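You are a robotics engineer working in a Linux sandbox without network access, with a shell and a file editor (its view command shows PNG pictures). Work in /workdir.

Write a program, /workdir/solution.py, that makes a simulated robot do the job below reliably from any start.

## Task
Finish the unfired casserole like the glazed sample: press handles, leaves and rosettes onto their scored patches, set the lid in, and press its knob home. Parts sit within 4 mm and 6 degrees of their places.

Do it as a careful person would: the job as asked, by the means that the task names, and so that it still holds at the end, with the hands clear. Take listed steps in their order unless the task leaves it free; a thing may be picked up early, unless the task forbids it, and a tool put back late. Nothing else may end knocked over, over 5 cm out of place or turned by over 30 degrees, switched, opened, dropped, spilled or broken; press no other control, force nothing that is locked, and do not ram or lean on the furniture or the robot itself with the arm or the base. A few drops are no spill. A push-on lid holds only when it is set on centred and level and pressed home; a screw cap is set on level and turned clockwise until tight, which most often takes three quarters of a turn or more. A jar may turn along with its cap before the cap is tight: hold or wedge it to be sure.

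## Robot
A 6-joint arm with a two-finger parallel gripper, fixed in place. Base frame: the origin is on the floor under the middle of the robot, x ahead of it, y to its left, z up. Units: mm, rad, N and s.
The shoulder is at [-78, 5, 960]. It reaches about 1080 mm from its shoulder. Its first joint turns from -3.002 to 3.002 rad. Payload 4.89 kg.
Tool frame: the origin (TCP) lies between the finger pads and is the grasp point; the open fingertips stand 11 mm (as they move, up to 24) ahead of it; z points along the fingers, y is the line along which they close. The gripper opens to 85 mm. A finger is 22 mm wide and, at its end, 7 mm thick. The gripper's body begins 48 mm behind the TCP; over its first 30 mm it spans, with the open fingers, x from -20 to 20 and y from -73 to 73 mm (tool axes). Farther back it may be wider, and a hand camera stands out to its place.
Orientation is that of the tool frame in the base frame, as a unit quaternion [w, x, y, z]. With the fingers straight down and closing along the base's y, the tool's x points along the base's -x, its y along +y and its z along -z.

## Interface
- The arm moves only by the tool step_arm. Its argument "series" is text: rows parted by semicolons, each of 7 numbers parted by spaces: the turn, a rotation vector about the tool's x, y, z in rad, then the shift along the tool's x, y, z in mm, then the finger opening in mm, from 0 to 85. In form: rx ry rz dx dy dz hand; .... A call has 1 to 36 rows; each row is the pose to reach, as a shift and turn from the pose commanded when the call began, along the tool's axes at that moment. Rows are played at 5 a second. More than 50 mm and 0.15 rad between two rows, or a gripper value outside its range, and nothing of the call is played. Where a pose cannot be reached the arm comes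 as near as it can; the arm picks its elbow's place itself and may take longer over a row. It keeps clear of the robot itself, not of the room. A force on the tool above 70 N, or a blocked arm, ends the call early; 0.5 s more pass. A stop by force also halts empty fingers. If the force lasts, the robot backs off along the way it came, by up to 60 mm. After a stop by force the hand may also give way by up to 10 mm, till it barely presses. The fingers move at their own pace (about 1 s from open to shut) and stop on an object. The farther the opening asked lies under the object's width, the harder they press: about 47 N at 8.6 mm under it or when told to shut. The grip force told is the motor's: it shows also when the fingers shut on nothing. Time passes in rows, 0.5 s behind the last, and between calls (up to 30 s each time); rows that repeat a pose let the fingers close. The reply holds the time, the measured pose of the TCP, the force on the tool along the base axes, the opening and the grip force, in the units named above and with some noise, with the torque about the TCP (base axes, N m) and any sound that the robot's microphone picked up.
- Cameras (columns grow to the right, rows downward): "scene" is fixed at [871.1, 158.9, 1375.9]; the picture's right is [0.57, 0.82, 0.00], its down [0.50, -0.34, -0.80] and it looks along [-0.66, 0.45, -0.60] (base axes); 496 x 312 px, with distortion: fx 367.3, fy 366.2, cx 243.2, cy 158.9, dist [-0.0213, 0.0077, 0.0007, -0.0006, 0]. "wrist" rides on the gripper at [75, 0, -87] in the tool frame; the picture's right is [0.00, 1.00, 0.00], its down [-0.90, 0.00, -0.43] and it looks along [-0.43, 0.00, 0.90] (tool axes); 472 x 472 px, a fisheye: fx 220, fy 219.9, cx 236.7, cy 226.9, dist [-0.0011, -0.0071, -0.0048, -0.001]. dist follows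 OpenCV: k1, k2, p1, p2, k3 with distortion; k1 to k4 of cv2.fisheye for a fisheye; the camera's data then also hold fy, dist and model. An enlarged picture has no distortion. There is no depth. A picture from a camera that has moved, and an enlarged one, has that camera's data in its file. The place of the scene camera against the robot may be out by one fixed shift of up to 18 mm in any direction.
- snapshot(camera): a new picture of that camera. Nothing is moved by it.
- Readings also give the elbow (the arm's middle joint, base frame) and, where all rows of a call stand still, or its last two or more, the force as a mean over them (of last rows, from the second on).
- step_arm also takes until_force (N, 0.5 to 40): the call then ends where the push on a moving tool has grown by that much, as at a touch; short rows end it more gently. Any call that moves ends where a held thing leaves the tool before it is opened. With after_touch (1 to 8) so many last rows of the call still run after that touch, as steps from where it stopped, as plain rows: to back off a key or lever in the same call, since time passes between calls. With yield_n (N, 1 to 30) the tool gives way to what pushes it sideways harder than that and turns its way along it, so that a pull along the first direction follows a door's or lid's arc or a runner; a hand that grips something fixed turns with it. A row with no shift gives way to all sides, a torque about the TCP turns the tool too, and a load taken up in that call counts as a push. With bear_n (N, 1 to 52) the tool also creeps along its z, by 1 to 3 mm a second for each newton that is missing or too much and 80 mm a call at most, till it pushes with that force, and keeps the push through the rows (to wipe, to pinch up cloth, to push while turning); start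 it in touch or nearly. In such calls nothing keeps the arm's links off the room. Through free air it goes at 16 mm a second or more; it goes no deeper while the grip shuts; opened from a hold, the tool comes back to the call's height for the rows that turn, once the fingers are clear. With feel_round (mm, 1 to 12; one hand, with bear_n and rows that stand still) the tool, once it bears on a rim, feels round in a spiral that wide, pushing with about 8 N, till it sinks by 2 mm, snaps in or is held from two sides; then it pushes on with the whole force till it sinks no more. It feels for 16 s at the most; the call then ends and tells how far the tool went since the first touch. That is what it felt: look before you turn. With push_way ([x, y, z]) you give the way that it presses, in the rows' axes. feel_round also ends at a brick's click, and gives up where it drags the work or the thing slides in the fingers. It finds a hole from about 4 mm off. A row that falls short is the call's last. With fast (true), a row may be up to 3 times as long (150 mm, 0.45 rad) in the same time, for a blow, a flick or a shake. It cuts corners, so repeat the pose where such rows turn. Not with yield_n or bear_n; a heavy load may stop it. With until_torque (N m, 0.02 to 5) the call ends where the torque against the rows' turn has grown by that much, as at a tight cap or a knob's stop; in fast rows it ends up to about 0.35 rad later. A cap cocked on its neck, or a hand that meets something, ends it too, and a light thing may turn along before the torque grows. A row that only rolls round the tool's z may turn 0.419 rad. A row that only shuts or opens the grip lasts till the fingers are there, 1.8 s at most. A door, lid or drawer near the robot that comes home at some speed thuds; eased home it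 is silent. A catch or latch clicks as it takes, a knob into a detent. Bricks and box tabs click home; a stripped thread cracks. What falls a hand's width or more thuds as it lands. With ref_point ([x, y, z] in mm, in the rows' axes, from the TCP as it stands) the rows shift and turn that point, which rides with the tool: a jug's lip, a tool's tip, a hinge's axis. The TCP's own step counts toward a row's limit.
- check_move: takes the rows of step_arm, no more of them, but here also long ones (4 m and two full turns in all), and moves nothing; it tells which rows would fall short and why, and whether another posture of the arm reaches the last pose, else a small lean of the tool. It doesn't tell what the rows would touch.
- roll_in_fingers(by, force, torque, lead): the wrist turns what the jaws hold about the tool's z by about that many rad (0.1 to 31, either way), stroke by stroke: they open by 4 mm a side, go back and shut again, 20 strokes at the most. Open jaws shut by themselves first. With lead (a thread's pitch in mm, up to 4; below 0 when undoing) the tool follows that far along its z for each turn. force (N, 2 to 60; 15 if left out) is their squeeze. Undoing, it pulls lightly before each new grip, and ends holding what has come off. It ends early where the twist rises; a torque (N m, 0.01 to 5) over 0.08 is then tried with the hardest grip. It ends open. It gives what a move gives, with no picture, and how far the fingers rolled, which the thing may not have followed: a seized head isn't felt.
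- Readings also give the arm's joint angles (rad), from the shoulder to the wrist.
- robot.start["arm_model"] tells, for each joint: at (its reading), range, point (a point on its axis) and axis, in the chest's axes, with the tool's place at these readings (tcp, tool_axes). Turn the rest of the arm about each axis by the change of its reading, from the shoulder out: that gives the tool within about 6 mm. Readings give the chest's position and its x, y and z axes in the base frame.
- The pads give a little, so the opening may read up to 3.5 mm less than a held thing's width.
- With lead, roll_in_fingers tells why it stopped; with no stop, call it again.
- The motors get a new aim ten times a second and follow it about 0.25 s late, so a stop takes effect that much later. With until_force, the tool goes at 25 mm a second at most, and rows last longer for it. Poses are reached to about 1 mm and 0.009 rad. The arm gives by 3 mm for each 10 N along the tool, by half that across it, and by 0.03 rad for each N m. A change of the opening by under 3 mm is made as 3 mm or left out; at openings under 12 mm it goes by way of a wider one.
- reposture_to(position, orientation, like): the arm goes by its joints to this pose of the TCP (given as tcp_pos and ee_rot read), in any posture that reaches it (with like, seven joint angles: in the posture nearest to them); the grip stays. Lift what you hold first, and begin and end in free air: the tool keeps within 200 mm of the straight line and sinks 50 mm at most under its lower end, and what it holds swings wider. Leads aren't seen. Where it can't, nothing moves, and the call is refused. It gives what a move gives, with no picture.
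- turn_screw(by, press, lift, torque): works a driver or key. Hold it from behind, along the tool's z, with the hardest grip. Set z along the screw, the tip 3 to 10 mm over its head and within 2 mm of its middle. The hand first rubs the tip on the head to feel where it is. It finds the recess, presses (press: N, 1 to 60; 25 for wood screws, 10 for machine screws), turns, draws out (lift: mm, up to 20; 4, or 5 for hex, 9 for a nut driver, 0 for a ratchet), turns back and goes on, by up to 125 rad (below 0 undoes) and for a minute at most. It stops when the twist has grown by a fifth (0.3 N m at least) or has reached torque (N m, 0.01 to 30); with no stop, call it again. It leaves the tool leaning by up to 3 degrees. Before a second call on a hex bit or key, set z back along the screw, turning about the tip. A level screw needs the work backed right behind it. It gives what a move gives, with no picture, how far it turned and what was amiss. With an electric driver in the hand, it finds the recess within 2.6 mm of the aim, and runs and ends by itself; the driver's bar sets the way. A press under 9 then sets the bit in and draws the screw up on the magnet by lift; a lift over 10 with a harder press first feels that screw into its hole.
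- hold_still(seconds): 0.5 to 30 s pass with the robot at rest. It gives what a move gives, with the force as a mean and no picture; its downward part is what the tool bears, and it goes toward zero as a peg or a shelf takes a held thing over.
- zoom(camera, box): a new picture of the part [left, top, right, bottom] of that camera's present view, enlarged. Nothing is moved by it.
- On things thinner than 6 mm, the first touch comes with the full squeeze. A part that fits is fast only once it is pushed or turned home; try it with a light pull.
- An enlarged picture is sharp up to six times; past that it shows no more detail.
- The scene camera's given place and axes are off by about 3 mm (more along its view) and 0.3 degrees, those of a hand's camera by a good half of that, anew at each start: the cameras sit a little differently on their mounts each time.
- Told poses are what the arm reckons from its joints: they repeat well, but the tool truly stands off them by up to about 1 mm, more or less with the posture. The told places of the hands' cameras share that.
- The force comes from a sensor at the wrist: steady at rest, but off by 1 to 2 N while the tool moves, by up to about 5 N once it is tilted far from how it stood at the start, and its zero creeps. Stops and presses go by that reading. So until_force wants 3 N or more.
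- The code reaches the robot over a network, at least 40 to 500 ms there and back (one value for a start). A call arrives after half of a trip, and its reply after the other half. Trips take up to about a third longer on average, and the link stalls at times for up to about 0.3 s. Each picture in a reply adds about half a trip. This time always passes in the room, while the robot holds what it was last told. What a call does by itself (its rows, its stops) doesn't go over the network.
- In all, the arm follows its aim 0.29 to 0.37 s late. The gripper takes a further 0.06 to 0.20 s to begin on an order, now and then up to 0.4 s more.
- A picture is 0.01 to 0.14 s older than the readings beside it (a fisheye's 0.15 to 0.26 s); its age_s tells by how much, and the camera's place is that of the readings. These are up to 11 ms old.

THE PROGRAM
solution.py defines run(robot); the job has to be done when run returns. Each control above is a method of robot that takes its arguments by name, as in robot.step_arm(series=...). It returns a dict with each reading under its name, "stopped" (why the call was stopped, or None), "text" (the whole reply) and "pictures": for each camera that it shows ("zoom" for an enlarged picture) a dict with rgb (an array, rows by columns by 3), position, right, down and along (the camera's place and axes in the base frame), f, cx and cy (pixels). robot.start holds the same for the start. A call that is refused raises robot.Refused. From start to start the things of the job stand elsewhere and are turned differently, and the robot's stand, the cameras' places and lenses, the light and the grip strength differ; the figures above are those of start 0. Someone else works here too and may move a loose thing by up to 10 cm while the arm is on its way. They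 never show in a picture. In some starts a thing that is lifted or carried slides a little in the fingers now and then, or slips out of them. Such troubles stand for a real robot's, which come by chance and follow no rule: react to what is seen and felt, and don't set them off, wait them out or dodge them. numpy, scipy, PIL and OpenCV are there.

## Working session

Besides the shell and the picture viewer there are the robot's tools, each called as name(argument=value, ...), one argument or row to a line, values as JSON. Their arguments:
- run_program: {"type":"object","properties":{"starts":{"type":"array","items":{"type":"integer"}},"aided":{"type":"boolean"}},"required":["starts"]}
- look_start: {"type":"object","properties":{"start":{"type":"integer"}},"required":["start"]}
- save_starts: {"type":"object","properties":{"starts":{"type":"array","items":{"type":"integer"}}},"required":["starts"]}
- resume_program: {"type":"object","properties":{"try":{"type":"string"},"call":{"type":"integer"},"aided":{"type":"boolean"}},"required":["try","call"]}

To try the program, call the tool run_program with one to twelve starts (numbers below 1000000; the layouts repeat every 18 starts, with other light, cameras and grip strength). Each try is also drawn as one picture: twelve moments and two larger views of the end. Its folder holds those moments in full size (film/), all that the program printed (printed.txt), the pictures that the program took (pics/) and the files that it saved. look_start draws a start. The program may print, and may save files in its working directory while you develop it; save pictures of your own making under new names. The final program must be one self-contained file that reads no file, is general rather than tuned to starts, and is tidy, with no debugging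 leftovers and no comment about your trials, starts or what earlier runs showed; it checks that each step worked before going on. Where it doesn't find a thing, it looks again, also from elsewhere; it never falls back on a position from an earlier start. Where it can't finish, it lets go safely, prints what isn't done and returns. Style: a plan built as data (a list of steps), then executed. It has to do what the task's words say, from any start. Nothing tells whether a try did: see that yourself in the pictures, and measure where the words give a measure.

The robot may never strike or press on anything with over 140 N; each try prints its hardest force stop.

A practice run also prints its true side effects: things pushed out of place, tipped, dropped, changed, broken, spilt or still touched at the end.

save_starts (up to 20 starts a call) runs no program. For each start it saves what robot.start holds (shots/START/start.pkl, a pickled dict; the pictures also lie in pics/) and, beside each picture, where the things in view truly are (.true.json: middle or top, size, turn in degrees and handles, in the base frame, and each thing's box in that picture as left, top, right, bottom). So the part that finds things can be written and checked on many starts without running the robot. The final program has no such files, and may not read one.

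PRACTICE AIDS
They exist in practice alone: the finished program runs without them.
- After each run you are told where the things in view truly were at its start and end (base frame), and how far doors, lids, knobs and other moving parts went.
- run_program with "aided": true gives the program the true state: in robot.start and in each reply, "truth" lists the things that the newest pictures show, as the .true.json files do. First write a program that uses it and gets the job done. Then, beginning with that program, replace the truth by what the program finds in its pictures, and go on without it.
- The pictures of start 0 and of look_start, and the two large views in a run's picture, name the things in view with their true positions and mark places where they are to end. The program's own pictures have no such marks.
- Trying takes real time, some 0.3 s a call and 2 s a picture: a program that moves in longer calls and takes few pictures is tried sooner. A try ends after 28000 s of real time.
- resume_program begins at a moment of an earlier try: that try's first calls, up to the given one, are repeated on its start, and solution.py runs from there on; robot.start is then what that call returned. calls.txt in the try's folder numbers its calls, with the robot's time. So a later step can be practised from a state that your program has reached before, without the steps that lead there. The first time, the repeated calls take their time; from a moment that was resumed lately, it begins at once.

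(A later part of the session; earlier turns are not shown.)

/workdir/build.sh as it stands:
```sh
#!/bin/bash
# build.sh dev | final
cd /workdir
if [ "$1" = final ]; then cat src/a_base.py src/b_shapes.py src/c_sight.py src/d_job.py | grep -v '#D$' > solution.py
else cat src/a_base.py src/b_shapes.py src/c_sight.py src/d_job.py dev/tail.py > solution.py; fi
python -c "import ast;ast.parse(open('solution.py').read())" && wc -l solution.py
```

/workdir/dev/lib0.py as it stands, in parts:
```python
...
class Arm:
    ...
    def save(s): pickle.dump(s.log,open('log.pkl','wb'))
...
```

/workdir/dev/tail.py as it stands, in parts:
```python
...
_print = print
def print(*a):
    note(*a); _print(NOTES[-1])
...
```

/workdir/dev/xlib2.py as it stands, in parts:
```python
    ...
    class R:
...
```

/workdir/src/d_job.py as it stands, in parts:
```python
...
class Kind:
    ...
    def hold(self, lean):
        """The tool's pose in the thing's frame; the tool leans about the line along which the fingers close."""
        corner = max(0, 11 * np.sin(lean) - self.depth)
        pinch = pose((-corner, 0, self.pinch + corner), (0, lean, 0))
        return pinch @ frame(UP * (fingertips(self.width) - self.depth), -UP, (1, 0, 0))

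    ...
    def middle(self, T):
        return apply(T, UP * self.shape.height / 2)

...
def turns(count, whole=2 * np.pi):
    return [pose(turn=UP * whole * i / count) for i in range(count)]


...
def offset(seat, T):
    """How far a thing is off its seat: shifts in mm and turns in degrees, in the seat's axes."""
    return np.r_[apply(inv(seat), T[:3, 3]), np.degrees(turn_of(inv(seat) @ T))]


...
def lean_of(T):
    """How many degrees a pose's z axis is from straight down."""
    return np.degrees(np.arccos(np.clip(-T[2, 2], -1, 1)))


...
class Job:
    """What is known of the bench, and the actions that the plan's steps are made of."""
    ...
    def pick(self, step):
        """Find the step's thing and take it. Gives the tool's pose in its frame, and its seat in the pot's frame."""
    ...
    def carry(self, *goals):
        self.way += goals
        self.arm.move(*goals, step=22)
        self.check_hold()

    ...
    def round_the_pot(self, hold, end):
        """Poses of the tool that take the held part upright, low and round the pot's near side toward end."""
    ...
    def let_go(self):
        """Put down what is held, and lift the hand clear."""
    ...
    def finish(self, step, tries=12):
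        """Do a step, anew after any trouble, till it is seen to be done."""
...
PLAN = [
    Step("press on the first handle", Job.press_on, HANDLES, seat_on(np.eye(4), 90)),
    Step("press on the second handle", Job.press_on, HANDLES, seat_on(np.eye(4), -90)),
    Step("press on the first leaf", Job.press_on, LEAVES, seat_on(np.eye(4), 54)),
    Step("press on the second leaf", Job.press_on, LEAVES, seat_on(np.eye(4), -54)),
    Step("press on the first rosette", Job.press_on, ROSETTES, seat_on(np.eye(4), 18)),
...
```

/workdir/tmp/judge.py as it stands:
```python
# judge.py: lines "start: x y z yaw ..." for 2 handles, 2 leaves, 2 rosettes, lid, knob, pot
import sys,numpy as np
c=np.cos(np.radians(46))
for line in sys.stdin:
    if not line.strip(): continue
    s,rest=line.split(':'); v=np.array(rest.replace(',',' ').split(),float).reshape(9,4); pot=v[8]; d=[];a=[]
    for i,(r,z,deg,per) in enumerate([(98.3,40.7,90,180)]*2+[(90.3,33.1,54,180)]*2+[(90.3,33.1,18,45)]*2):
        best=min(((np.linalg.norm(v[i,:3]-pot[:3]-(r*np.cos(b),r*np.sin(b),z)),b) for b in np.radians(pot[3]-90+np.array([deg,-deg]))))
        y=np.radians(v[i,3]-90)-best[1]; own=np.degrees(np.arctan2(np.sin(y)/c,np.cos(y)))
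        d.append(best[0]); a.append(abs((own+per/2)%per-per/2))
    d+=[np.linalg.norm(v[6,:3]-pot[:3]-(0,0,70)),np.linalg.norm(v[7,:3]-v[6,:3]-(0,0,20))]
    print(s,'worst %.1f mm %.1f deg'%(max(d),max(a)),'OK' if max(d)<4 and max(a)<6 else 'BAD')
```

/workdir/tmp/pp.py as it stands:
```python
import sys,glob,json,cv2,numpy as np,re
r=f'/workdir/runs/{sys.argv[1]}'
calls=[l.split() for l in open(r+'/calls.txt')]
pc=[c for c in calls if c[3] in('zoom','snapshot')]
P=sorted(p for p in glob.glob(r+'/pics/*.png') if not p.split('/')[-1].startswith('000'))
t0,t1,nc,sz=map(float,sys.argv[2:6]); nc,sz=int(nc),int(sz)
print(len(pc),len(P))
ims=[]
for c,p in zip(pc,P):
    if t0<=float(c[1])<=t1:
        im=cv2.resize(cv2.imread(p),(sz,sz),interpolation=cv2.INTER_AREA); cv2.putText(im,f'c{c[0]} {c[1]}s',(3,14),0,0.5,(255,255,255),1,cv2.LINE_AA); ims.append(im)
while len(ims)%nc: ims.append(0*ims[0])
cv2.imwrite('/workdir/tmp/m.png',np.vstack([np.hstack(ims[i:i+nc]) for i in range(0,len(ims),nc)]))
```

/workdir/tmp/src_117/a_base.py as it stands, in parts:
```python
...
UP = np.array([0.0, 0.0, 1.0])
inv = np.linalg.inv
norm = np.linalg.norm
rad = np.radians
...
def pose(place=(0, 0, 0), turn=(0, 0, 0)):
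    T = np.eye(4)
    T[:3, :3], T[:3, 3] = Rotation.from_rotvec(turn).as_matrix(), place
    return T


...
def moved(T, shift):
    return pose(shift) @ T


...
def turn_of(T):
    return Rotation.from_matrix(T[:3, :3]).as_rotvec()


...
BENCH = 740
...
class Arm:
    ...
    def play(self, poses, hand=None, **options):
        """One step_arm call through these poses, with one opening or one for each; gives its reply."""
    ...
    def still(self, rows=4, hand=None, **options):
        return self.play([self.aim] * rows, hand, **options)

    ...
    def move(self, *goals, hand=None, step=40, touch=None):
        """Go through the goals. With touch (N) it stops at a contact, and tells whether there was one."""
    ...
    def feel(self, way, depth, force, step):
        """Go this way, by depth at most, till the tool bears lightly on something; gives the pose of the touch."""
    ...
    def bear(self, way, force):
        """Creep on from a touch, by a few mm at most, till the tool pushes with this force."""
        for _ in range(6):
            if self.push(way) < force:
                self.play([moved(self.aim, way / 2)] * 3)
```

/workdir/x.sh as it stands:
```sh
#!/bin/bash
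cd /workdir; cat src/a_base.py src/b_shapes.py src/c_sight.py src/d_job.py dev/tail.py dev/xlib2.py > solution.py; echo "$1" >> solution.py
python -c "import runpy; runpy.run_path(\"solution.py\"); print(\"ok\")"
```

```bash
cd /workdir; ./x.sh 'def body(j):
    a = j.arm; a.hand = 21
    _print(j.robot.start["text"][:600])
    _print(truth(j, "casserole"), truth(j, "handle"), truth(j, "rosette"))
    for k in range(3):
        r = j.robot.hold_still(seconds=0.5); _print(r["text"][:330])
    _print(truth(j, "casserole"), truth(j, "handle"), truth(j, "rosette"))
    j.eye.zoom(apply(a.tool, UP * 24), 40)
'; python - <<'EOF'
import json,glob
import numpy as np
r='/workdir/runs/118_start128'
calls=[l.split() for l in open(r+'/calls.txt')]
pc=[c for c in calls if c[3] in('zoom','snapshot')]
P=sorted(p for p in glob.glob(r+'/pics/*.png') if not p.split('/')[-1].startswith('000'))
import cv2
ims=[cv2.resize(cv2.imread(p),(480,480)) for c,p in zip(pc,P) if c[0] in ('163','168','169')]
cv2.imwrite('/workdir/tmp/m2.png',np.hstack(ims))
EOF
```

```text
ok
```

resume_program(
  try="118_start128",
  call=166,
  aided=true,
)

```text
start 128: the program ran to its end; ended at 362 s after 12 calls; force stops 0; side effects: cas rosette0 is still touched; picture: runs/124_start128/film.png
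truly, at the start (base frame, mm): loop handle middle [603.0, 555.0, 780.0], turned 45.0 degrees; loop handle middle [659.0, 499.0, 780.0], turned 45.0 degrees; clay leaf middle [546.0, 499.0, 769.0], turned -45.0 degrees; clay leaf middle [603.0, 442.0, 769.0], turned -45.0 degrees; clay rosette middle [490.0, 442.0, 769.0], turned -45.0 degrees; clay rosette middle [546.0, 386.0, 769.0], turned -45.0 degrees; knobless lid middle [229.0, 756.0, 757.0], turned -74.0 degrees; clay knob middle [130.0, 658.0, 754.0], turned 113.0 degrees; white witness cone middle [33.0, 768.0, 774.0], turned -45.0 degrees; pink witness cone middle [58.0, 794.0, 774.0], turned -45.0 degrees; dark cone rack middle [57.0, 792.0, 748.0], turned 45.0 degrees
truly, at the end (base frame, mm): loop handle middle [314.0, 674.0, 844.0], turned 45.0 degrees; loop handle middle [453.0, 537.0, 844.0], turned 45.0 degrees; clay leaf middle [399.0, 516.0, 836.0], turned -170.0 degrees; clay leaf middle [295.0, 617.0, 836.0], turned 81.0 degrees; clay rosette middle [343.0, 524.0, 836.0], turned -117.0 degrees; clay rosette middle [546.0, 386.0, 769.0], turned -45.0 degrees; knobless lid middle [229.0, 756.0, 757.0], turned -74.0 degrees; clay knob middle [130.0, 658.0, 754.0], turned 113.0 degrees; unfired casserole middle [384.0, 605.0, 803.0], turned -45.0 degrees; slate slab middle [575.0, 470.0, 752.0], turned -45.0 degrees; pink witness cone middle [58.0, 794.0, 774.0], turned -45.0 degrees; white witness cone middle [33.0, 768.0, 774.0], turned -45.0 degrees; dark cone rack middle [57.0, 792.0, 748.0], turned 45.0 degrees; red tape gun middle [704.0, 271.0, 769.0], turned 55.0 degrees
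t: 354.7
tcp_pos: [336.3, 509.1, 852.5]
ee_rot: [0.091, 0.214, 0.895, 0.381]
force: [2.6, -3.7, -1.4]
wrist_torque: [0.51, 0.21, 0.46]
grip_width: 23.9
finger_force: 16.9
joint angles: [0.724, 0.515, 0.0, 2.367, 3.649, 1.302, 1.302]
elbow: [211.9, 144.0, 1330.1]
joints allow a turn about the tool's z of: [1.745, -4.363]
chest position: [0.1, 0.0, 960.0]
chest axes: [[1.0, 0.0, 0.0], [0.0, 1.0, 0.0], [0.0, 0.0, 1.0]]
stopped in row 16: the force on the tool changed by as much as was asked; the commanded pose now lies on the row's line, as far along as the tool got
[([384.0, 605.0, 803.0], -45.0, 0)] [([314.0, 674.0, 844.0], 45.0, 46), ([453.0, 537.0, 844.0], 45.0, 46)] [([343.0, 524.0, 836.0], -117.0, 46), ([546.0, 386.0, 769.0], -45.0, 0)]
t: 357.8
tcp_pos: [336.3, 509.1, 852.5]
ee_rot: [0.091, 0.214, 0.895, 0.381]
force: [2.7, -3.6, -1.6]
mean force: [2.63, -3.62, -1.6]
wrist_torque: [0.5, 0.21, 0.45]
grip_width: 23.9
finger_force: 16.4
joint angles: [0.724, 0.515, 0.0, 2.367, 3.649, 1.302, 1.302]
elbow: [211.9, 144.0, 1330.1]
chest position: [0.1, 0.0, 960.0]
ch
t: 359.0
tcp_pos: [336.3, 509.1, 852.5]
ee_rot: [0.091, 0.214, 0.895, 0.381]
force: [2.6, -3.6, -1.5]
mean force: [2.64, -3.58, -1.54]
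wrist_torque: [0.51, 0.2, 0.44]
grip_width: 23.9
finger_force: 17.3
joint angles: [0.724, 0.515, 0.0, 2.367, 3.649, 1.302, 1.302]
elbow: [211.9, 144.0, 1330.1]
chest position: [0.1, 0.0, 960.0]
c
t: 360.2
tcp_pos: [336.3, 509.1, 852.5]
ee_rot: [0.091, 0.214, 0.895, 0.381]
force: [2.7, -3.7, -1.5]
mean force: [2.61, -3.55, -1.54]
wrist_torque: [0.51, 0.22, 0.46]
grip_width: 23.9
finger_force: 17.4
joint angles: [0.724, 0.515, 0.0, 2.367, 3.649, 1.302, 1.302]
elbow: [211.9, 144.0, 1330.1]
chest position: [0.1, 0.0, 960.0]

[([384.0, 605.0, 803.0], -45.0, 0)] [([314.0, 674.0, 844.0], 45.0, 46), ([453.0, 537.0, 844.0], 45.0, 46)] [([343.0, 524.0, 836.0], -117.0, 46), ([546.0, 386.0, 769.0], -45.0, 0)]
```

resume_program(
  try="118_start128",
  call=167,
  aided=true,
)

```text
start 128: the program ran to its end; ended at 363 s after 12 calls; force stops 0; side effects: cas rosette0 is still touched; picture: runs/125_start128/film.png
truly, at the start (base frame, mm): loop handle middle [603.0, 555.0, 780.0], turned 45.0 degrees; loop handle middle [659.0, 499.0, 780.0], turned 45.0 degrees; clay leaf middle [546.0, 499.0, 769.0], turned -45.0 degrees; clay leaf middle [603.0, 442.0, 769.0], turned -45.0 degrees; clay rosette middle [490.0, 442.0, 769.0], turned -45.0 degrees; clay rosette middle [546.0, 386.0, 769.0], turned -45.0 degrees; knobless lid middle [229.0, 756.0, 757.0], turned -74.0 degrees; clay knob middle [130.0, 658.0, 754.0], turned 113.0 degrees; white witness cone middle [33.0, 768.0, 774.0], turned -45.0 degrees; pink witness cone middle [58.0, 794.0, 774.0], turned -45.0 degrees; dark cone rack middle [57.0, 792.0, 748.0], turned 45.0 degrees
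truly, at the end (base frame, mm): loop handle middle [385.0, 802.0, 747.0], turned -29.0 degrees; loop handle middle [453.0, 536.0, 844.0], turned 45.0 degrees; clay leaf middle [398.0, 515.0, 836.0], turned -170.0 degrees; clay leaf middle [294.0, 616.0, 836.0], turned 81.0 degrees; clay rosette middle [342.0, 524.0, 836.0], turned -117.0 degrees; clay rosette middle [546.0, 386.0, 769.0], turned -45.0 degrees; knobless lid middle [229.0, 756.0, 757.0], turned -74.0 degrees; clay knob middle [130.0, 658.0, 754.0], turned 113.0 degrees; unfired casserole middle [383.0, 604.0, 803.0], turned -45.0 degrees; slate slab middle [575.0, 470.0, 752.0], turned -45.0 degrees; pink witness cone middle [58.0, 794.0, 774.0], turned -45.0 degrees; white witness cone middle [33.0, 768.0, 774.0], turned -45.0 degrees; dark cone rack middle [57.0, 792.0, 748.0], turned 45.0 degrees; red tape gun middle [704.0, 271.0, 769.0], turned 55.0 degrees
t: 356.2
tcp_pos: [336.1, 508.8, 852.4]
ee_rot: [0.091, 0.214, 0.895, 0.382]
force: [1.9, -4.5, 1.6]
mean force: [2.5, -3.76, 1.0]
wrist_torque: [0.52, 0.2, 0.45]
grip_width: 23.9
finger_force: 17.2
joint angles: [0.724, 0.517, 0.0, 2.367, 3.653, 1.302, 1.302]
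elbow: [213.1, 144.1, 1328.9]
joints allow a turn about the tool's z of: [1.745, -4.363]
chest position: [0.1, -0.1, 960.0]
chest axes: [[1.0, 0.0, 0.0], [0.0, 1.0, 0.0001], [0.0, -0.0001, 1.0]]
[([383.0, 604.0, 803.0], -45.0, 0)] [([385.0, 802.0, 747.0], -29.0, 96), ([453.0, 536.0, 844.0], 45.0, 46)] [([342.0, 523.0, 836.0], -117.0, 46), ([546.0, 386.0, 769.0], -45.0, 0)]
t: 359.2
tcp_pos: [335.5, 508.0, 852.4]
ee_rot: [0.091, 0.214, 0.895, 0.38]
force: [0.2, -8.2, 2.3]
mean force: [0.82, -6.78, 1.87]
wrist_torque: [0.47, 0.22, 0.45]
grip_width: 23.9
finger_force: 16.8
joint angles: [0.724, 0.515, 0.0, 2.368, 3.649, 1.302, 1.302]
elbow: [212.1, 144.0, 1330.0]
chest position: [-0.0, -0.2, 960.0]
c
t: 360.5
tcp_pos: [335.7, 508.5, 852.3]
ee_rot: [0.091, 0.214, 0.895, 0.38]
force: [0.6, -7.4, 1.6]
mean force: [0.36, -8.2, 1.73]
wrist_torque: [0.47, 0.22, 0.43]
grip_width: 23.9
finger_force: 16.9
joint angles: [0.724, 0.515, 0.0, 2.367, 3.648, 1.304, 1.302]
elbow: [212.1, 144.0, 1330.0]
chest position: [-0.0, -0.1, 960.0]
ch
t: 361.7
tcp_pos: [335.7, 508.5, 852.3]
ee_rot: [0.091, 0.214, 0.895, 0.38]
force: [0.4, -7.5, 2.1]
mean force: [0.48, -7.72, 1.77]
wrist_torque: [0.47, 0.22, 0.43]
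grip_width: 23.9
finger_force: 16.5
joint angles: [0.724, 0.515, 0.0, 2.367, 3.648, 1.304, 1.302]
elbow: [212.1, 144.0, 1330.0]
chest position: [-0.0, -0.1, 960.0]
c
[([383.0, 604.0, 803.0], -45.0, 0)] [([385.0, 802.0, 747.0], -29.0, 96), ([453.0, 536.0, 844.0], 45.0, 46)] [([342.0, 524.0, 836.0], -117.0, 46), ([546.0, 386.0, 769.0], -45.0, 0)]
```

View /workdir/tmp/m2.png

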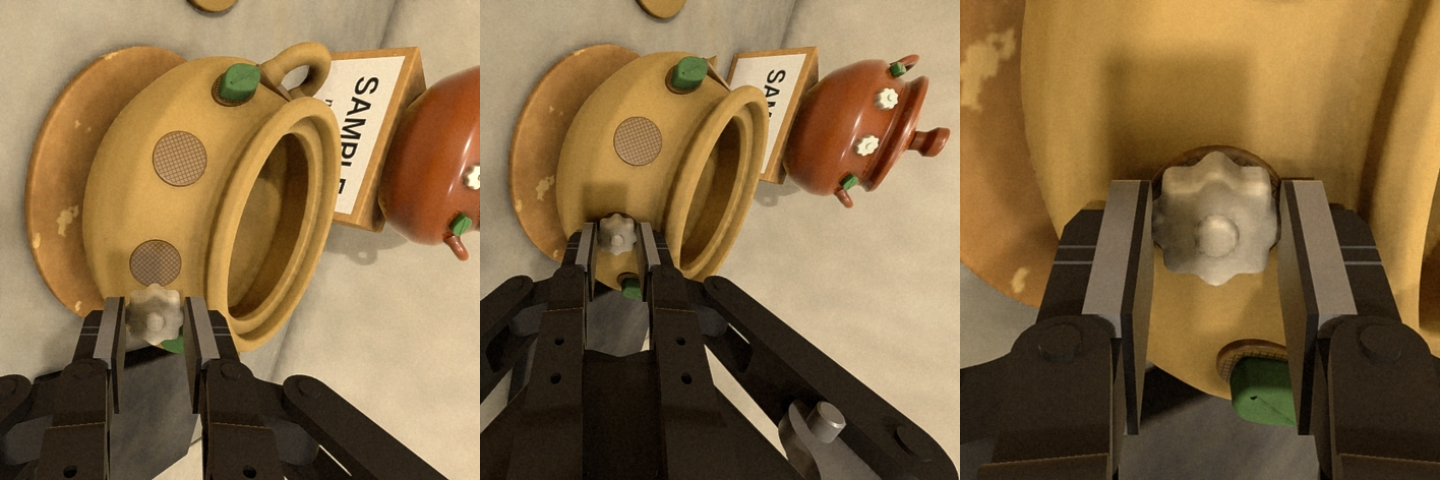

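```bash
cd /workdir; cat >> dev/xlib2.py <<'EOF'
def many(j, i, N, low=0.7, seed=0, grip=None, push=1.0):
    a = j.arm; step = PLAN[i]; kind = step.kind; a.hand = grip or kind.grip; a.still(6); rng = np.random.default_rng(seed)
    def state():
        t = j.robot.snapshot(camera="wrist")["truth"]
        (p,) = [x for x in t if "casserole" in x["name"]]
        pot = pose((*p["centre"][:2], BENCH), UP * rad(p["yaw"] - 90))
        on = [k for k in range(i) if any(norm(np.array(x["centre"]) - PLAN[k].kind.middle(pot @ PLAN[k].seat)) < 6 for x in t if PLAN[k].kind.name in x["name"])]
        return pot, on
    pot, on = state(); S = pot @ step.seat
    seat = min((step.seat @ t for t in turns(2)), key=lambda s: norm(turn_of(inv(pot @ s @ kind.hold(0)) @ a.tool)))
    lean = min(rad([0, 10, 15, 20, 25, 30]), key=lambda l: norm(turn_of(inv(pot @ seat @ kind.hold(l)) @ a.tool))); hold = kind.hold(lean)
    _print("on", on, np.degrees(lean)); R = []
    for k in range(N):
        off = rng.uniform(-1, 1, 2) * (1.5, 1)
        place = pot @ step.seat @ pose((off[0], off[1] - low, 0)) @ inv(step.seat) @ seat; n = place[:3, 2]
        a.move(place @ pose(6 * UP) @ hold); a.still(3); a.rest = a.force
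        a.move(moved(a.aim, -14 * n), step=0.5, touch=2); f0 = a.force - a.rest; touch = a.aim
        r = a.play([moved(touch, -n * push)] * 3); f1 = a.force - a.rest; d1 = np.array(r["force"]) - a.force
        r = a.still(5); f2 = a.force - a.rest; d2 = np.array(r["force"]) - a.force
        a.move(place @ pose(30 * UP) @ hold, step=8)
        new, now = state()
        R.append([*off, f0 @ n, f1 @ n, f2 @ n, norm(d1), norm(d2), norm((new - pot)[:3, 3]), offset(place, touch @ inv(hold))[2]])
        if now != on: _print(k, now, np.round(R[-1], 1))
        pot, on = new, now
        if not ({0, 1} & set(on)) or a.width < kind.width - 2: break
    np.set_printoptions(precision=1, suppress=True); _print(len(R), np.percentile(R, [10, 50, 90], axis=0), pot[:2, 3]); np.save("R.npy", R)
EOF
./x.sh 'def body(j): many(j, 4, 60)'
```

```text
ok
```

resume_program(
  try="118_start128",
  call=163,
  aided=true,
)

```text
start 128: the program ran to its end; ended at 1087 s after 424 calls; force stops 0; side effects: cas rosette0 is still touched; picture: runs/126_start128/film.png
truly, at the start (base frame, mm): loop handle middle [603.0, 555.0, 780.0], turned 45.0 degrees; loop handle middle [659.0, 499.0, 780.0], turned 45.0 degrees; clay leaf middle [546.0, 499.0, 769.0], turned -45.0 degrees; clay leaf middle [603.0, 442.0, 769.0], turned -45.0 degrees; clay rosette middle [490.0, 442.0, 769.0], turned -45.0 degrees; clay rosette middle [546.0, 386.0, 769.0], turned -45.0 degrees; knobless lid middle [229.0, 756.0, 757.0], turned -74.0 degrees; clay knob middle [130.0, 658.0, 754.0], turned 113.0 degrees; white witness cone middle [33.0, 768.0, 774.0], turned -45.0 degrees; pink witness cone middle [58.0, 794.0, 774.0], turned -45.0 degrees; dark cone rack middle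 [57.0, 792.0, 748.0], turned 45.0 degrees
truly, at the end (base frame, mm): loop handle middle [304.0, 674.0, 749.0], turned -136.0 degrees; loop handle middle [432.0, 501.0, 844.0], turned 44.0 degrees; clay leaf middle [377.0, 482.0, 836.0], turned -172.0 degrees; clay leaf middle [276.0, 586.0, 836.0], turned 79.0 degrees; clay rosette middle [311.0, 471.0, 856.0], turned -118.0 degrees; clay rosette middle [546.0, 386.0, 769.0], turned -45.0 degrees; knobless lid middle [229.0, 756.0, 757.0], turned -74.0 degrees; clay knob middle [130.0, 658.0, 754.0], turned 113.0 degrees; unfired casserole middle [364.0, 571.0, 803.0], turned -46.0 degrees; slate slab middle [575.0, 470.0, 752.0], turned -45.0 degrees; dark cone rack middle [57.0, 792.0, 748.0], turned 45.0 degrees
on [0, 1, 2, 3] 0.0
4 [0, 2, 3] [ 0.1  0.9 -0.1  2.2  3.7  0.5  3.8  1.4 -0. ]
60 [[-1.2 -0.9 -0.5  1.7  2.4  0.2  0.2  0.  -1.5]
 [ 0.2  0.1  0.1  3.   4.7  0.7  1.   1.  -0.9]
 [ 1.2  0.9  0.6  4.5  5.8  2.4  2.2  1.4  0.2]] [364. 571.]
```

```bash
cd /workdir; ./build.sh final; cmp solution.py runs/118_start120/solution.py && echo same; grep -n "#" solution.py | cut -c1-140 | wc -l; grep -nic "trial\|debug\|truth\|earlier run" solution.py
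```

```text
1486 solution.py
same
44
0
```

run_program(
  starts=[132,133,134,135,136,137],
)

```text
start 132: the program ran to its end; ended at 662 s after 338 calls; force stops 0; side effects: none; picture: runs/127_start132/film.png
truly, at the start (base frame, mm): loop handle middle [346.0, 592.0, 780.0], turned 49.0 degrees; loop handle middle [407.0, 540.0, 780.0], turned 49.0 degrees; clay leaf middle [294.0, 531.0, 769.0], turned -41.0 degrees; clay leaf middle [355.0, 479.0, 769.0], turned -41.0 degrees; clay rosette middle [242.0, 471.0, 769.0], turned -41.0 degrees; clay rosette middle [303.0, 418.0, 769.0], turned -41.0 degrees; knobless lid middle [75.0, 887.0, 757.0], turned 58.0 degrees; clay knob middle [-133.0, 759.0, 754.0], turned -142.0 degrees
truly, at the end (base frame, mm): loop handle middle [240.0, 604.0, 843.0], turned 45.0 degrees; loop handle middle [100.0, 742.0, 844.0], turned 45.0 degrees; clay leaf middle [80.0, 687.0, 836.0], turned -99.0 degrees; clay leaf middle [184.0, 585.0, 836.0], turned -171.0 degrees; clay rosette middle [89.0, 631.0, 835.0], turned 26.0 degrees; clay rosette middle [130.0, 592.0, 836.0], turned 64.0 degrees; knobless lid middle [170.0, 673.0, 873.0], turned 43.0 degrees; clay knob middle [170.0, 673.0, 893.0], turned -160.0 degrees; unfired casserole middle [170.0, 673.0, 803.0], turned -45.0 degrees; slate slab middle [325.0, 505.0, 752.0], turned -41.0 degrees; glazed sample middle [315.0, 986.0, 929.0], turned -45.0 degrees
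truly, parts that move: brown carton left top flap turns from 90 (shut) to 0 (open) degrees: 0 at the start, 0 to 0 on the way, 0 at the end; brown carton left wall turns from 90 (shut) to 0 (open) degrees: 2 at the start, 2 to 2 on the way, 2 at the end; brown carton left bottom flap turns from 90 (shut) to 0 (open) degrees: 0 at the start, 0 to 0 on the way, 0 at the end; brown carton front bottom flap turns from 90 (shut) to 0 (open) degrees: 0 at the start, 0 to 0 on the way, 0 at the end
The casserole is finished.

start 133: the program ran to its end; ended at 665 s after 302 calls; force stops 0; side effects: none; picture: runs/127_start133/film.png
truly, at the start (base frame, mm): loop handle middle [449.0, 559.0, 780.0], turned 51.0 degrees; loop handle middle [512.0, 508.0, 780.0], turned 51.0 degrees; clay leaf middle [399.0, 496.0, 769.0], turned -39.0 degrees; clay leaf middle [461.0, 446.0, 769.0], turned -39.0 degrees; clay rosette middle [349.0, 434.0, 769.0], turned -39.0 degrees; clay rosette middle [411.0, 384.0, 769.0], turned -39.0 degrees; knobless lid middle [243.0, 919.0, 757.0], turned 118.0 degrees; clay knob middle [142.0, 728.0, 754.0], turned 5.0 degrees; unfired casserole middle [315.0, 675.0, 803.0], turned -45.0 degrees; slate slab middle [430.0, 471.0, 752.0], turned -39.0 degrees
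truly, at the end (base frame, mm): loop handle middle [241.0, 744.0, 844.0], turned 45.0 degrees; loop handle middle [381.0, 607.0, 843.0], turned 45.0 degrees; clay leaf middle [326.0, 587.0, 836.0], turned -170.0 degrees; clay leaf middle [221.0, 687.0, 836.0], turned 82.0 degrees; clay rosette middle [230.0, 634.0, 835.0], turned 27.0 degrees; clay rosette middle [272.0, 594.0, 836.0], turned 63.0 degrees; knobless lid middle [311.0, 676.0, 873.0], turned 104.0 degrees; clay knob middle [311.0, 676.0, 893.0], turned -10.0 degrees; unfired casserole middle [311.0, 676.0, 803.0], turned -45.0 degrees; slate slab middle [430.0, 471.0, 752.0], turned -39.0 degrees; glazed sample middle [456.0, 986.0, 929.0], turned -45.0 degrees
truly, parts that move: brown carton left top flap turns from 90 (shut) to 0 (open) degrees: 0 at the start, 0 to 0 on the way, 0 at the end; brown carton left wall turns from 90 (shut) to 0 (open) degrees: 2 at the start, 2 to 2 on the way, 2 at the end; brown carton left bottom flap turns from 90 (shut) to 0 (open) degrees: 0 at the start, 0 to 0 on the way, 0 at the end; brown carton front bottom flap turns from 90 (shut) to 0 (open) degrees: 0 at the start, 0 to 0 on the way, 0 at the end
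The casserole is finished.

start 134: the program ran to its end; ended at 715 s after 326 calls; force stops 0; side effects: none; picture: runs/127_start134/film.png
truly, at the start (base frame, mm): loop handle middle [489.0, 575.0, 780.0], turned 44.0 degrees; loop handle middle [545.0, 518.0, 780.0], turned 44.0 degrees; clay leaf middle [432.0, 519.0, 769.0], turned -46.0 degrees; clay leaf middle [488.0, 462.0, 769.0], turned -46.0 degrees; clay rosette middle [375.0, 463.0, 769.0], turned -46.0 degrees; clay rosette middle [431.0, 406.0, 769.0], turned -46.0 degrees; knobless lid middle [152.0, 845.0, 757.0], turned -50.0 degrees; clay knob middle [105.0, 686.0, 754.0], turned -137.0 degrees; red tape gun middle [633.0, 342.0, 769.0], turned 55.0 degrees; brown carton left bottom flap middle [719.0, 104.0, 748.0], turned to 0.0 degrees (shut 90.0, open 0.0); brown carton front bottom flap middle [734.0, 84.0, 742.0], turned to 0.0 degrees (shut 90.0, open 0.0); brown carton left wall middle [774.0, 159.0, 748.0], turned to 2.0 degrees (shut 90.0, open 0.0); slate slab middle [460.0, 491.0, 752.0], turned -46.0 degrees; brown carton left top flap middle [829.0, 214.0, 748.0], turned to 0.0 degrees (shut 90.0, open 0.0)
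truly, at the end (base frame, mm): loop handle middle [382.0, 606.0, 844.0], turned 46.0 degrees; loop handle middle [243.0, 743.0, 845.0], turned 45.0 degrees; clay leaf middle [223.0, 688.0, 836.0], turned -98.0 degrees; clay leaf middle [326.0, 586.0, 837.0], turned -171.0 degrees; clay rosette middle [271.0, 594.0, 836.0], turned 63.0 degrees; clay rosette middle [232.0, 632.0, 836.0], turned 28.0 degrees; knobless lid middle [312.0, 674.0, 873.0], turned -65.0 degrees; clay knob middle [312.0, 674.0, 893.0], turned -151.0 degrees; unfired casserole middle [312.0, 675.0, 803.0], turned -44.0 degrees; slate slab middle [460.0, 491.0, 752.0], turned -46.0 degrees; glazed sample middle [456.0, 986.0, 929.0], turned -45.0 degrees
truly, parts that move: brown carton left bottom flap turns from 90 (shut) to 0 (open) degrees: 0 at the start, 0 to 0 on the way, 0 at the end; brown carton front bottom flap turns from 90 (shut) to 0 (open) degrees: 0 at the start, 0 to 0 on the way, 0 at the end; brown carton left wall turns from 90 (shut) to 0 (open) degrees: 2 at the start, 2 to 2 on the way, 2 at the end; brown carton left top flap turns from 90 (shut) to 0 (open) degrees: 0 at the start, 0 to 0 on the way, 0 at the end
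press on the second handle: the handle is not where it was
The casserole is finished.

start 135: the program ran to its end; ended at 656 s after 344 calls; force stops 0; side effects: none; picture: runs/127_start135/film.png
truly, at the start (base frame, mm): loop handle middle [539.0, 480.0, 780.0], turned 43.0 degrees; loop handle middle [593.0, 422.0, 780.0], turned 43.0 degrees; clay leaf middle [480.0, 425.0, 769.0], turned -47.0 degrees; clay leaf middle [535.0, 367.0, 769.0], turned -47.0 degrees; clay rosette middle [422.0, 371.0, 769.0], turned -47.0 degrees; clay rosette middle [477.0, 312.0, 769.0], turned -47.0 degrees; knobless lid middle [190.0, 760.0, 757.0], turned -137.0 degrees; clay knob middle [285.0, 453.0, 754.0], turned 65.0 degrees; slate slab middle [508.0, 396.0, 752.0], turned -47.0 degrees
truly, at the end (base frame, mm): loop handle middle [311.0, 672.0, 843.0], turned 45.0 degrees; loop handle middle [449.0, 533.0, 844.0], turned 45.0 degrees; clay leaf middle [394.0, 513.0, 836.0], turned -171.0 degrees; clay leaf middle [292.0, 616.0, 836.0], turned 81.0 degrees; clay rosette middle [339.0, 521.0, 835.0], turned -118.0 degrees; clay rosette middle [299.0, 561.0, 835.0], turned 28.0 degrees; knobless lid middle [379.0, 602.0, 873.0], turned -152.0 degrees; clay knob middle [379.0, 602.0, 893.0], turned 80.0 degrees; unfired casserole middle [380.0, 602.0, 803.0], turned -45.0 degrees; slate slab middle [508.0, 396.0, 752.0], turned -47.0 degrees; glazed sample middle [527.0, 916.0, 929.0], turned -45.0 degrees
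truly, parts that move: brown carton left top flap turns from 90 (shut) to 0 (open) degrees: 0 at the start, 0 to 0 on the way, 0 at the end; brown carton left wall turns from 90 (shut) to 0 (open) degrees: 2 at the start, 2 to 2 on the way, 2 at the end; brown carton left bottom flap turns from 90 (shut) to 0 (open) degrees: 0 at the start, 0 to 0 on the way, 0 at the end; brown carton front top flap turns from 90 (shut) to 0 (open) degrees: 0 at the start, 0 to 0 on the way, 0 at the end; brown carton front bottom flap turns from 90 (shut) to 0 (open) degrees: 0 at the start, 0 to 0 on the way, 0 at the end
The casserole is finished.

start 136: the program ran to its end; ended at 773 s after 387 calls; force stops 0; side effects: none; picture: runs/127_start136/film.png
truly, at the start (base frame, mm): loop handle middle [555.0, 568.0, 780.0], turned 41.0 degrees; loop handle middle [607.0, 508.0, 780.0], turned 41.0 degrees; clay leaf middle [494.0, 516.0, 769.0], turned -49.0 degrees; clay leaf middle [546.0, 455.0, 769.0], turned -49.0 degrees; clay rosette middle [434.0, 464.0, 769.0], turned -49.0 degrees; clay rosette middle [486.0, 403.0, 769.0], turned -49.0 degrees; knobless lid middle [301.0, 934.0, 757.0], turned 103.0 degrees; clay knob middle [143.0, 748.0, 754.0], turned -154.0 degrees; slate slab middle [520.0, 486.0, 752.0], turned -49.0 degrees; red tape gun middle [704.0, 342.0, 769.0], turned 55.0 degrees
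truly, at the end (base frame, mm): loop handle middle [449.0, 610.0, 844.0], turned 45.0 degrees; loop handle middle [308.0, 747.0, 843.0], turned 45.0 degrees; clay leaf middle [289.0, 691.0, 836.0], turned -99.0 degrees; clay leaf middle [392.0, 589.0, 836.0], turned -170.0 degrees; clay rosette middle [298.0, 636.0, 836.0], turned 27.0 degrees; clay rosette middle [339.0, 597.0, 836.0], turned 63.0 degrees; knobless lid middle [380.0, 678.0, 873.0], turned 89.0 degrees; clay knob middle [380.0, 678.0, 893.0], turned -168.0 degrees; unfired casserole middle [378.0, 678.0, 803.0], turned -45.0 degrees; slate slab middle [520.0, 486.0, 752.0], turned -49.0 degrees; glazed sample middle [527.0, 986.0, 929.0], turned -45.0 degrees
truly, parts that move: brown carton left top flap turns from 90 (shut) to 0 (open) degrees: 0 at the start, 0 to 0 on the way, 0 at the end; brown carton left wall turns from 90 (shut) to 0 (open) degrees: 2 at the start, 2 to 2 on the way, 2 at the end; brown carton front top flap turns from 90 (shut) to 0 (open) degrees: 0 at the start, 0 to 0 on the way, 0 at the end; brown carton left bottom flap turns from 90 (shut) to 0 (open) degrees: 0 at the start, 0 to 0 on the way, 0 at the end
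The casserole is finished.

start 137: the program ran to its end; ended at 1040 s after 453 calls; force stops 0; side effects: none; picture: runs/127_start137/film.png
truly, at the start (base frame, mm): loop handle middle [449.0, 622.0, 780.0], turned 45.0 degrees; loop handle middle [507.0, 566.0, 780.0], turned 45.0 degrees; clay leaf middle [393.0, 565.0, 769.0], turned -45.0 degrees; clay leaf middle [450.0, 509.0, 769.0], turned -45.0 degrees; clay rosette middle [337.0, 508.0, 769.0], turned -45.0 degrees; clay rosette middle [394.0, 452.0, 769.0], turned -45.0 degrees; knobless lid middle [66.0, 824.0, 757.0], turned -137.0 degrees; clay knob middle [231.0, 955.0, 754.0], turned -113.0 degrees
truly, at the end (base frame, mm): loop handle middle [207.0, 777.0, 844.0], turned 46.0 degrees; loop handle middle [348.0, 641.0, 844.0], turned 46.0 degrees; clay leaf middle [293.0, 620.0, 836.0], turned -170.0 degrees; clay leaf middle [187.0, 720.0, 836.0], turned -98.0 degrees; clay rosette middle [197.0, 666.0, 836.0], turned 29.0 degrees; clay rosette middle [237.0, 627.0, 836.0], turned 65.0 degrees; knobless lid middle [278.0, 709.0, 873.0], turned -150.0 degrees; clay knob middle [278.0, 709.0, 893.0], turned -126.0 degrees; unfired casserole middle [277.0, 709.0, 803.0], turned -44.0 degrees; slate slab middle [422.0, 537.0, 752.0], turned -45.0 degrees; glazed sample middle [421.0, 1022.0, 929.0], turned -45.0 degrees
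truly, parts that move: brown carton left top flap turns from 90 (shut) to 0 (open) degrees: 0 at the start, 0 to 0 on the way, 0 at the end; brown carton left wall turns from 90 (shut) to 0 (open) degrees: 2 at the start, 2 to 2 on the way, 2 at the end; brown carton left bottom flap turns from 90 (shut) to 0 (open) degrees: 0 at the start, 0 to 0 on the way, 0 at the end; brown carton front top flap turns from 90 (shut) to 0 (open) degrees: 0 at the start, 0 to 0 on the way, 0 at the end; brown carton front bottom flap turns from 90 (shut) to 0 (open) degrees: 0 at the start, 0 to 0 on the way, 0 at the end
press on the first handle: the handle is not on its seat
press on the first handle: it slipped out of the fingers
The casserole is finished.
```

```bash
cd /workdir; python tmp/judge.py <<'EOF'
132: 240 604 843 45 100 742 844 45 80 687 836 -99 184 585 836 -171 89 631 835 26 130 592 836 64 170 673 873 0 170 673 893 0 170 673 803 -45
133: 241 744 844 45 381 607 843 45 326 587 836 -170 221 687 836 82 230 634 835 27 272 594 836 63 311 676 873 0 311 676 893 0 311 676 803 -45
134: 382 606 844 46 243 743 845 45 223 688 836 -98 326 586 837 -171 271 594 836 63 232 632 836 28 312 674 873 0 312 674 893 0 312 675 803 -44
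135: 311 672 843 45 449 533 844 45 394 513 836 -171 292 616 836 81 339 521 835 -118 299 561 835 28 379 602 873 0 379 602 893 0 380 602 803 -45
136: 449 610 844 45 308 747 843 45 289 691 836 -99 392 589 836 -170 298 636 836 27 339 597 836 63 380 678 873 0 380 678 893 0 378 678 803 -45
137: 207 777 844 46 348 641 844 46 293 620 836 -170 187 720 836 -98 197 666 836 29 237 627 836 65 278 709 873 0 278 709 893 0 277 709 803 -44
EOF
python tmp/pp.py 127_start137 200 450 9 170
```

```text
132 worst 1.6 mm 0.7 deg OK
133 worst 3.2 mm 1.4 deg OK
134 worst 2.2 mm 1.4 deg OK
135 worst 1.2 mm 0.7 deg OK
136 worst 2.1 mm 1.4 deg OK
137 worst 1.7 mm 0.7 deg OK
196 196
```

View /workdir/tmp/m.png

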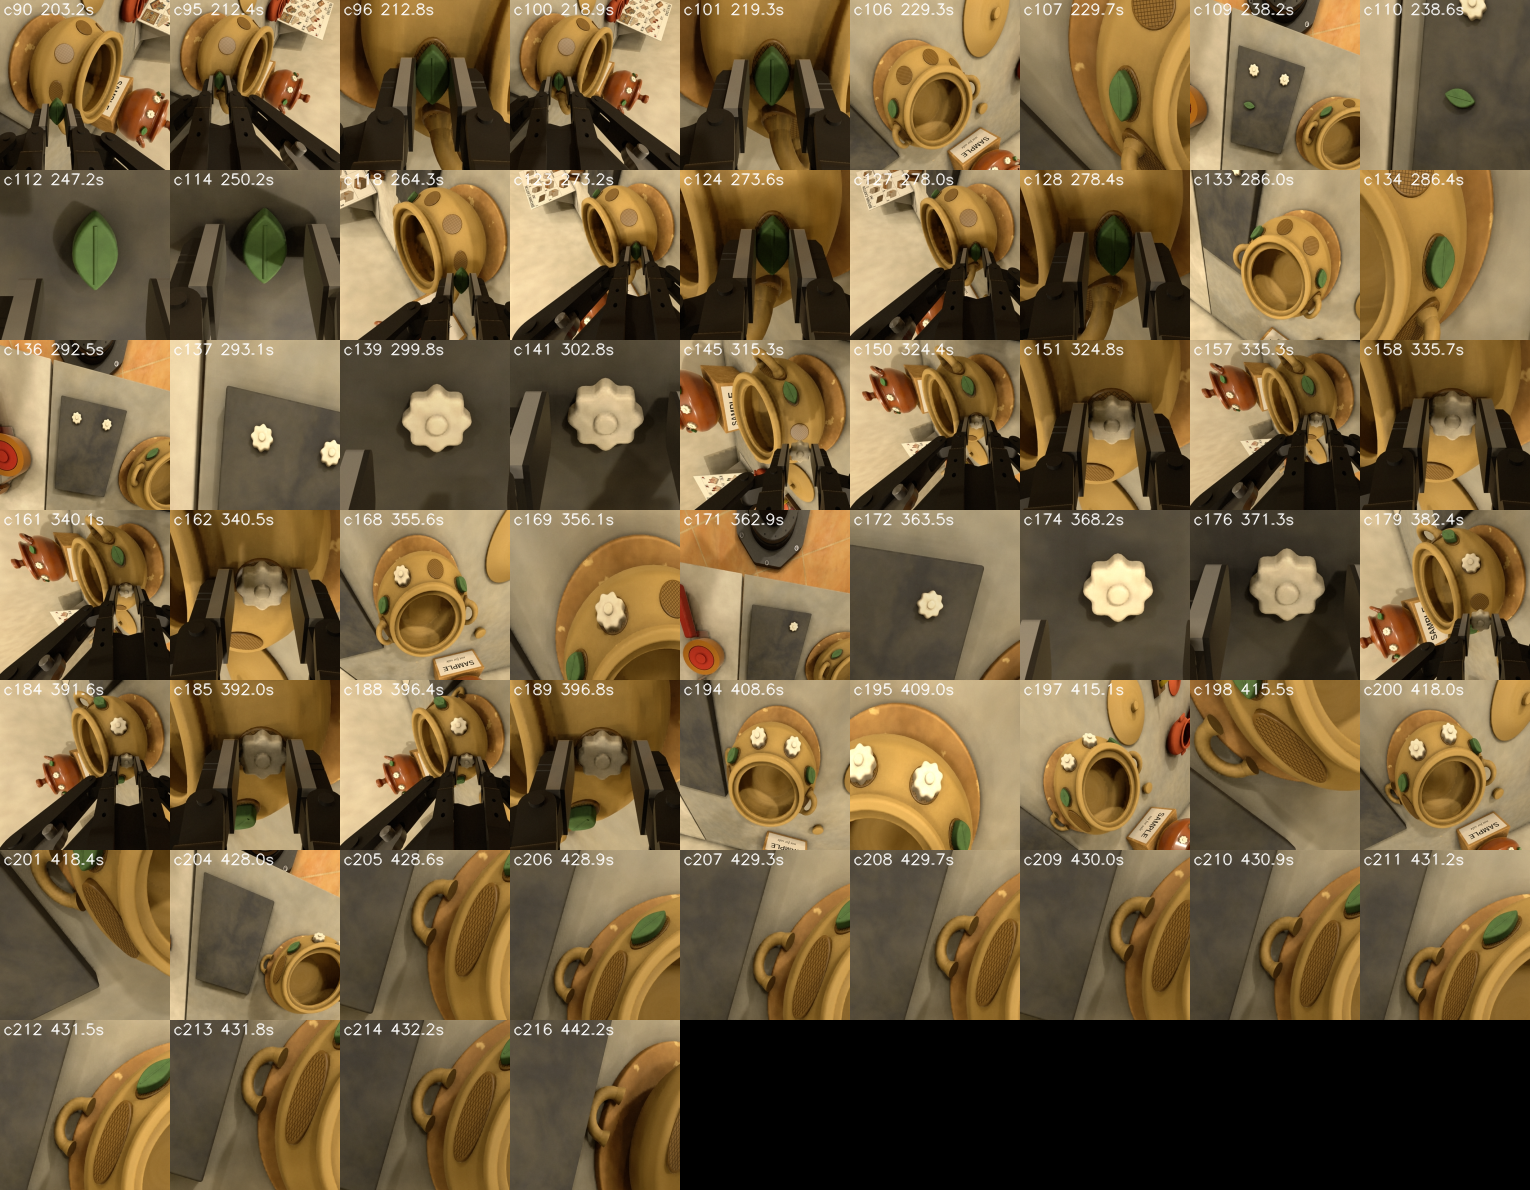

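```bash
cd /workdir; sed -n 179,195p runs/127_start137/calls.txt | tr '\n' ';'; ./x.sh 'def body(j):
    for k in range(3):
        _print(truth(j, "casserole"), truth(j, "handle")); r = j.robot.hold_still(seconds=4)
'
```

```text
179 382.4 s zoom;180 383.9 s step_arm;181 385.4 s step_arm;182 389.9 s step_arm;183 391.4 s step_arm;184 391.6 s zoom;185 392.0 s zoom;186 394.7 s step_arm;187 396.2 s step_arm;188 396.4 s zoom;189 396.8 s zoom;190 398.3 s step_arm;191 400.8 s step_arm;192 402.3 s step_arm;193 408.4 s step_arm;194 408.6 s zoom;195 409.0 s zoom;ok
```

resume_program(
  try="127_start137",
  call=189,
  aided=true,
)

```text
start 137: the program ran to its end; ended at 414 s after 11 calls; force stops 0; side effects: cas pot is still touched; picture: runs/128_start137/film.png
truly, at the start (base frame, mm): loop handle middle [449.0, 622.0, 780.0], turned 45.0 degrees; loop handle middle [507.0, 566.0, 780.0], turned 45.0 degrees; clay leaf middle [393.0, 565.0, 769.0], turned -45.0 degrees; clay leaf middle [450.0, 509.0, 769.0], turned -45.0 degrees; clay rosette middle [337.0, 508.0, 769.0], turned -45.0 degrees; clay rosette middle [394.0, 452.0, 769.0], turned -45.0 degrees; knobless lid middle [66.0, 824.0, 757.0], turned -137.0 degrees; clay knob middle [231.0, 955.0, 754.0], turned -113.0 degrees
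truly, at the end (base frame, mm): loop handle middle [206.0, 778.0, 844.0], turned 45.0 degrees; loop handle middle [355.0, 622.0, 750.0], turned 38.0 degrees; clay leaf middle [291.0, 621.0, 836.0], turned -170.0 degrees; clay leaf middle [186.0, 722.0, 836.0], turned -98.0 degrees; clay rosette middle [195.0, 667.0, 836.0], turned 29.0 degrees; clay rosette middle [236.0, 628.0, 836.0], turned 65.0 degrees; knobless lid middle [66.0, 824.0, 757.0], turned -137.0 degrees; clay knob middle [231.0, 955.0, 754.0], turned -113.0 degrees; unfired casserole middle [275.0, 710.0, 803.0], turned -44.0 degrees; slate slab middle [422.0, 537.0, 752.0], turned -45.0 degrees; pink witness cone middle [-48.0, 900.0, 774.0], turned -45.0 degrees; white witness cone middle [-73.0, 874.0, 774.0], turned -45.0 degrees; yellow witness cone middle [-22.0, 925.0, 774.0], turned -45.0 degrees; dark cone rack middle [-49.0, 898.0, 748.0], turned 45.0 degrees; little red pot middle [52.0, 1066.0, 769.0], turned -45.0 degrees; glazed sample middle [421.0, 1022.0, 929.0], turned -45.0 degrees
truly, parts that move: brown carton left top flap turns from 90 (shut) to 0 (open) degrees: 0 at the start, 0 to 0 on the way, 0 at the end; brown carton left wall turns from 90 (shut) to 0 (open) degrees: 2 at the start, 2 to 2 on the way, 2 at the end; brown carton left bottom flap turns from 90 (shut) to 0 (open) degrees: 0 at the start, 0 to 0 on the way, 0 at the end
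[([275.0, 710.0, 803.0], -44.0, 0)] [([206.0, 778.0, 844.0], 45.0, 46), ([355.0, 622.0, 750.0], 38.0, 120)]
[([275.0, 710.0, 803.0], -44.0, 0)] [([206.0, 778.0, 844.0], 45.0, 46), ([355.0, 622.0, 750.0], 38.0, 120)]
[([275.0, 710.0, 803.0], -44.0, 0)] [([206.0, 778.0, 844.0], 45.0, 46), ([355.0, 622.0, 750.0], 38.0, 120)]
```

```bash
cd /workdir; cat > dev/endure.py <<'EOF'
def endure(j, i, seat, hold, total=600, low=0.7, grip=None, F=3.0):
    a = j.arm; step = PLAN[i]; kind = step.kind
    if grip is not None: a.still(6, grip)
    def state():
        t = j.robot.snapshot(camera="wrist")["truth"]
        (p,) = [x for x in t if "casserole" in x["name"]]
        pot = pose((*p["centre"][:2], BENCH), UP * rad(p["yaw"] - 90))
        on = [k for k in range(i) if any(norm(np.array(x["centre"]) - PLAN[k].kind.middle(pot @ PLAN[k].seat)) < 6 for x in t if PLAN[k].kind.name in x["name"])]
        return pot, on
    pot, on = state(); R = []; ev = []; t = 0
    while t < total:
        place = pot @ step.seat @ pose((0, kind.low - low, 0)) @ inv(step.seat) @ seat; n = place[:3, 2]
        a.move(place @ pose(6 * UP) @ hold); a.feel(-n, 16, 2, 0.5); a.bear(-n, F); D = []
        for k in range(12):
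            r = j.robot.hold_still(seconds=4); D.append([(np.array(r["mean force"]) - a.rest) @ n, norm(np.subtract(r["force"], r["mean force"]))])
        t += 55
        a.move(place @ pose(40 * UP) @ hold, step=8)
        new, now = state(); R.append([*np.mean(D, 0), np.max(D, 0)[1], norm((new - pot)[:3, 3])])
        if now != on: ev.append((t, now))
        pot, on = new, now
        if ev or a.width < kind.width - 2: break
    _print("t", t, ev, "F,noise,max,walk", np.round(np.mean(R, 0), 1), "last", np.round(R[-1], 1), "lean %.0f" % lean_of(hold), "cam", np.sign(np.round((inv(step.seat) @ seat)[0, 0])), "sq", a.squeeze)
def _run(robot):
    j = Job(robot)
    for step in PLAN[:2]: j.finish(step)
    i = CFG.pop("i", 4); step = PLAN[i]; j.sought = step.kind
    for _ in range(4):
        try:
            hold, seat = j.pick(step); over = j.pot @ seat @ pose(45 * UP)
            j.carry(*j.round_the_pot(hold, over), over @ hold); break
        except Trouble: j.let_go()
    endure(j, i, seat, hold, **CFG)
EOF
cat > en.sh <<'EOF'
#!/bin/bash
cd /workdir; cat src/a_base.py src/b_shapes.py src/c_sight.py src/d_job.py dev/tail.py dev/endure.py > solution.py; echo "$1" >> solution.py
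python -c "import runpy; runpy.run_path('solution.py'); print('ok')"
EOF
chmod +x en.sh; ./en.sh 'CFG = dict(total=600)'
```

```text
ok
```

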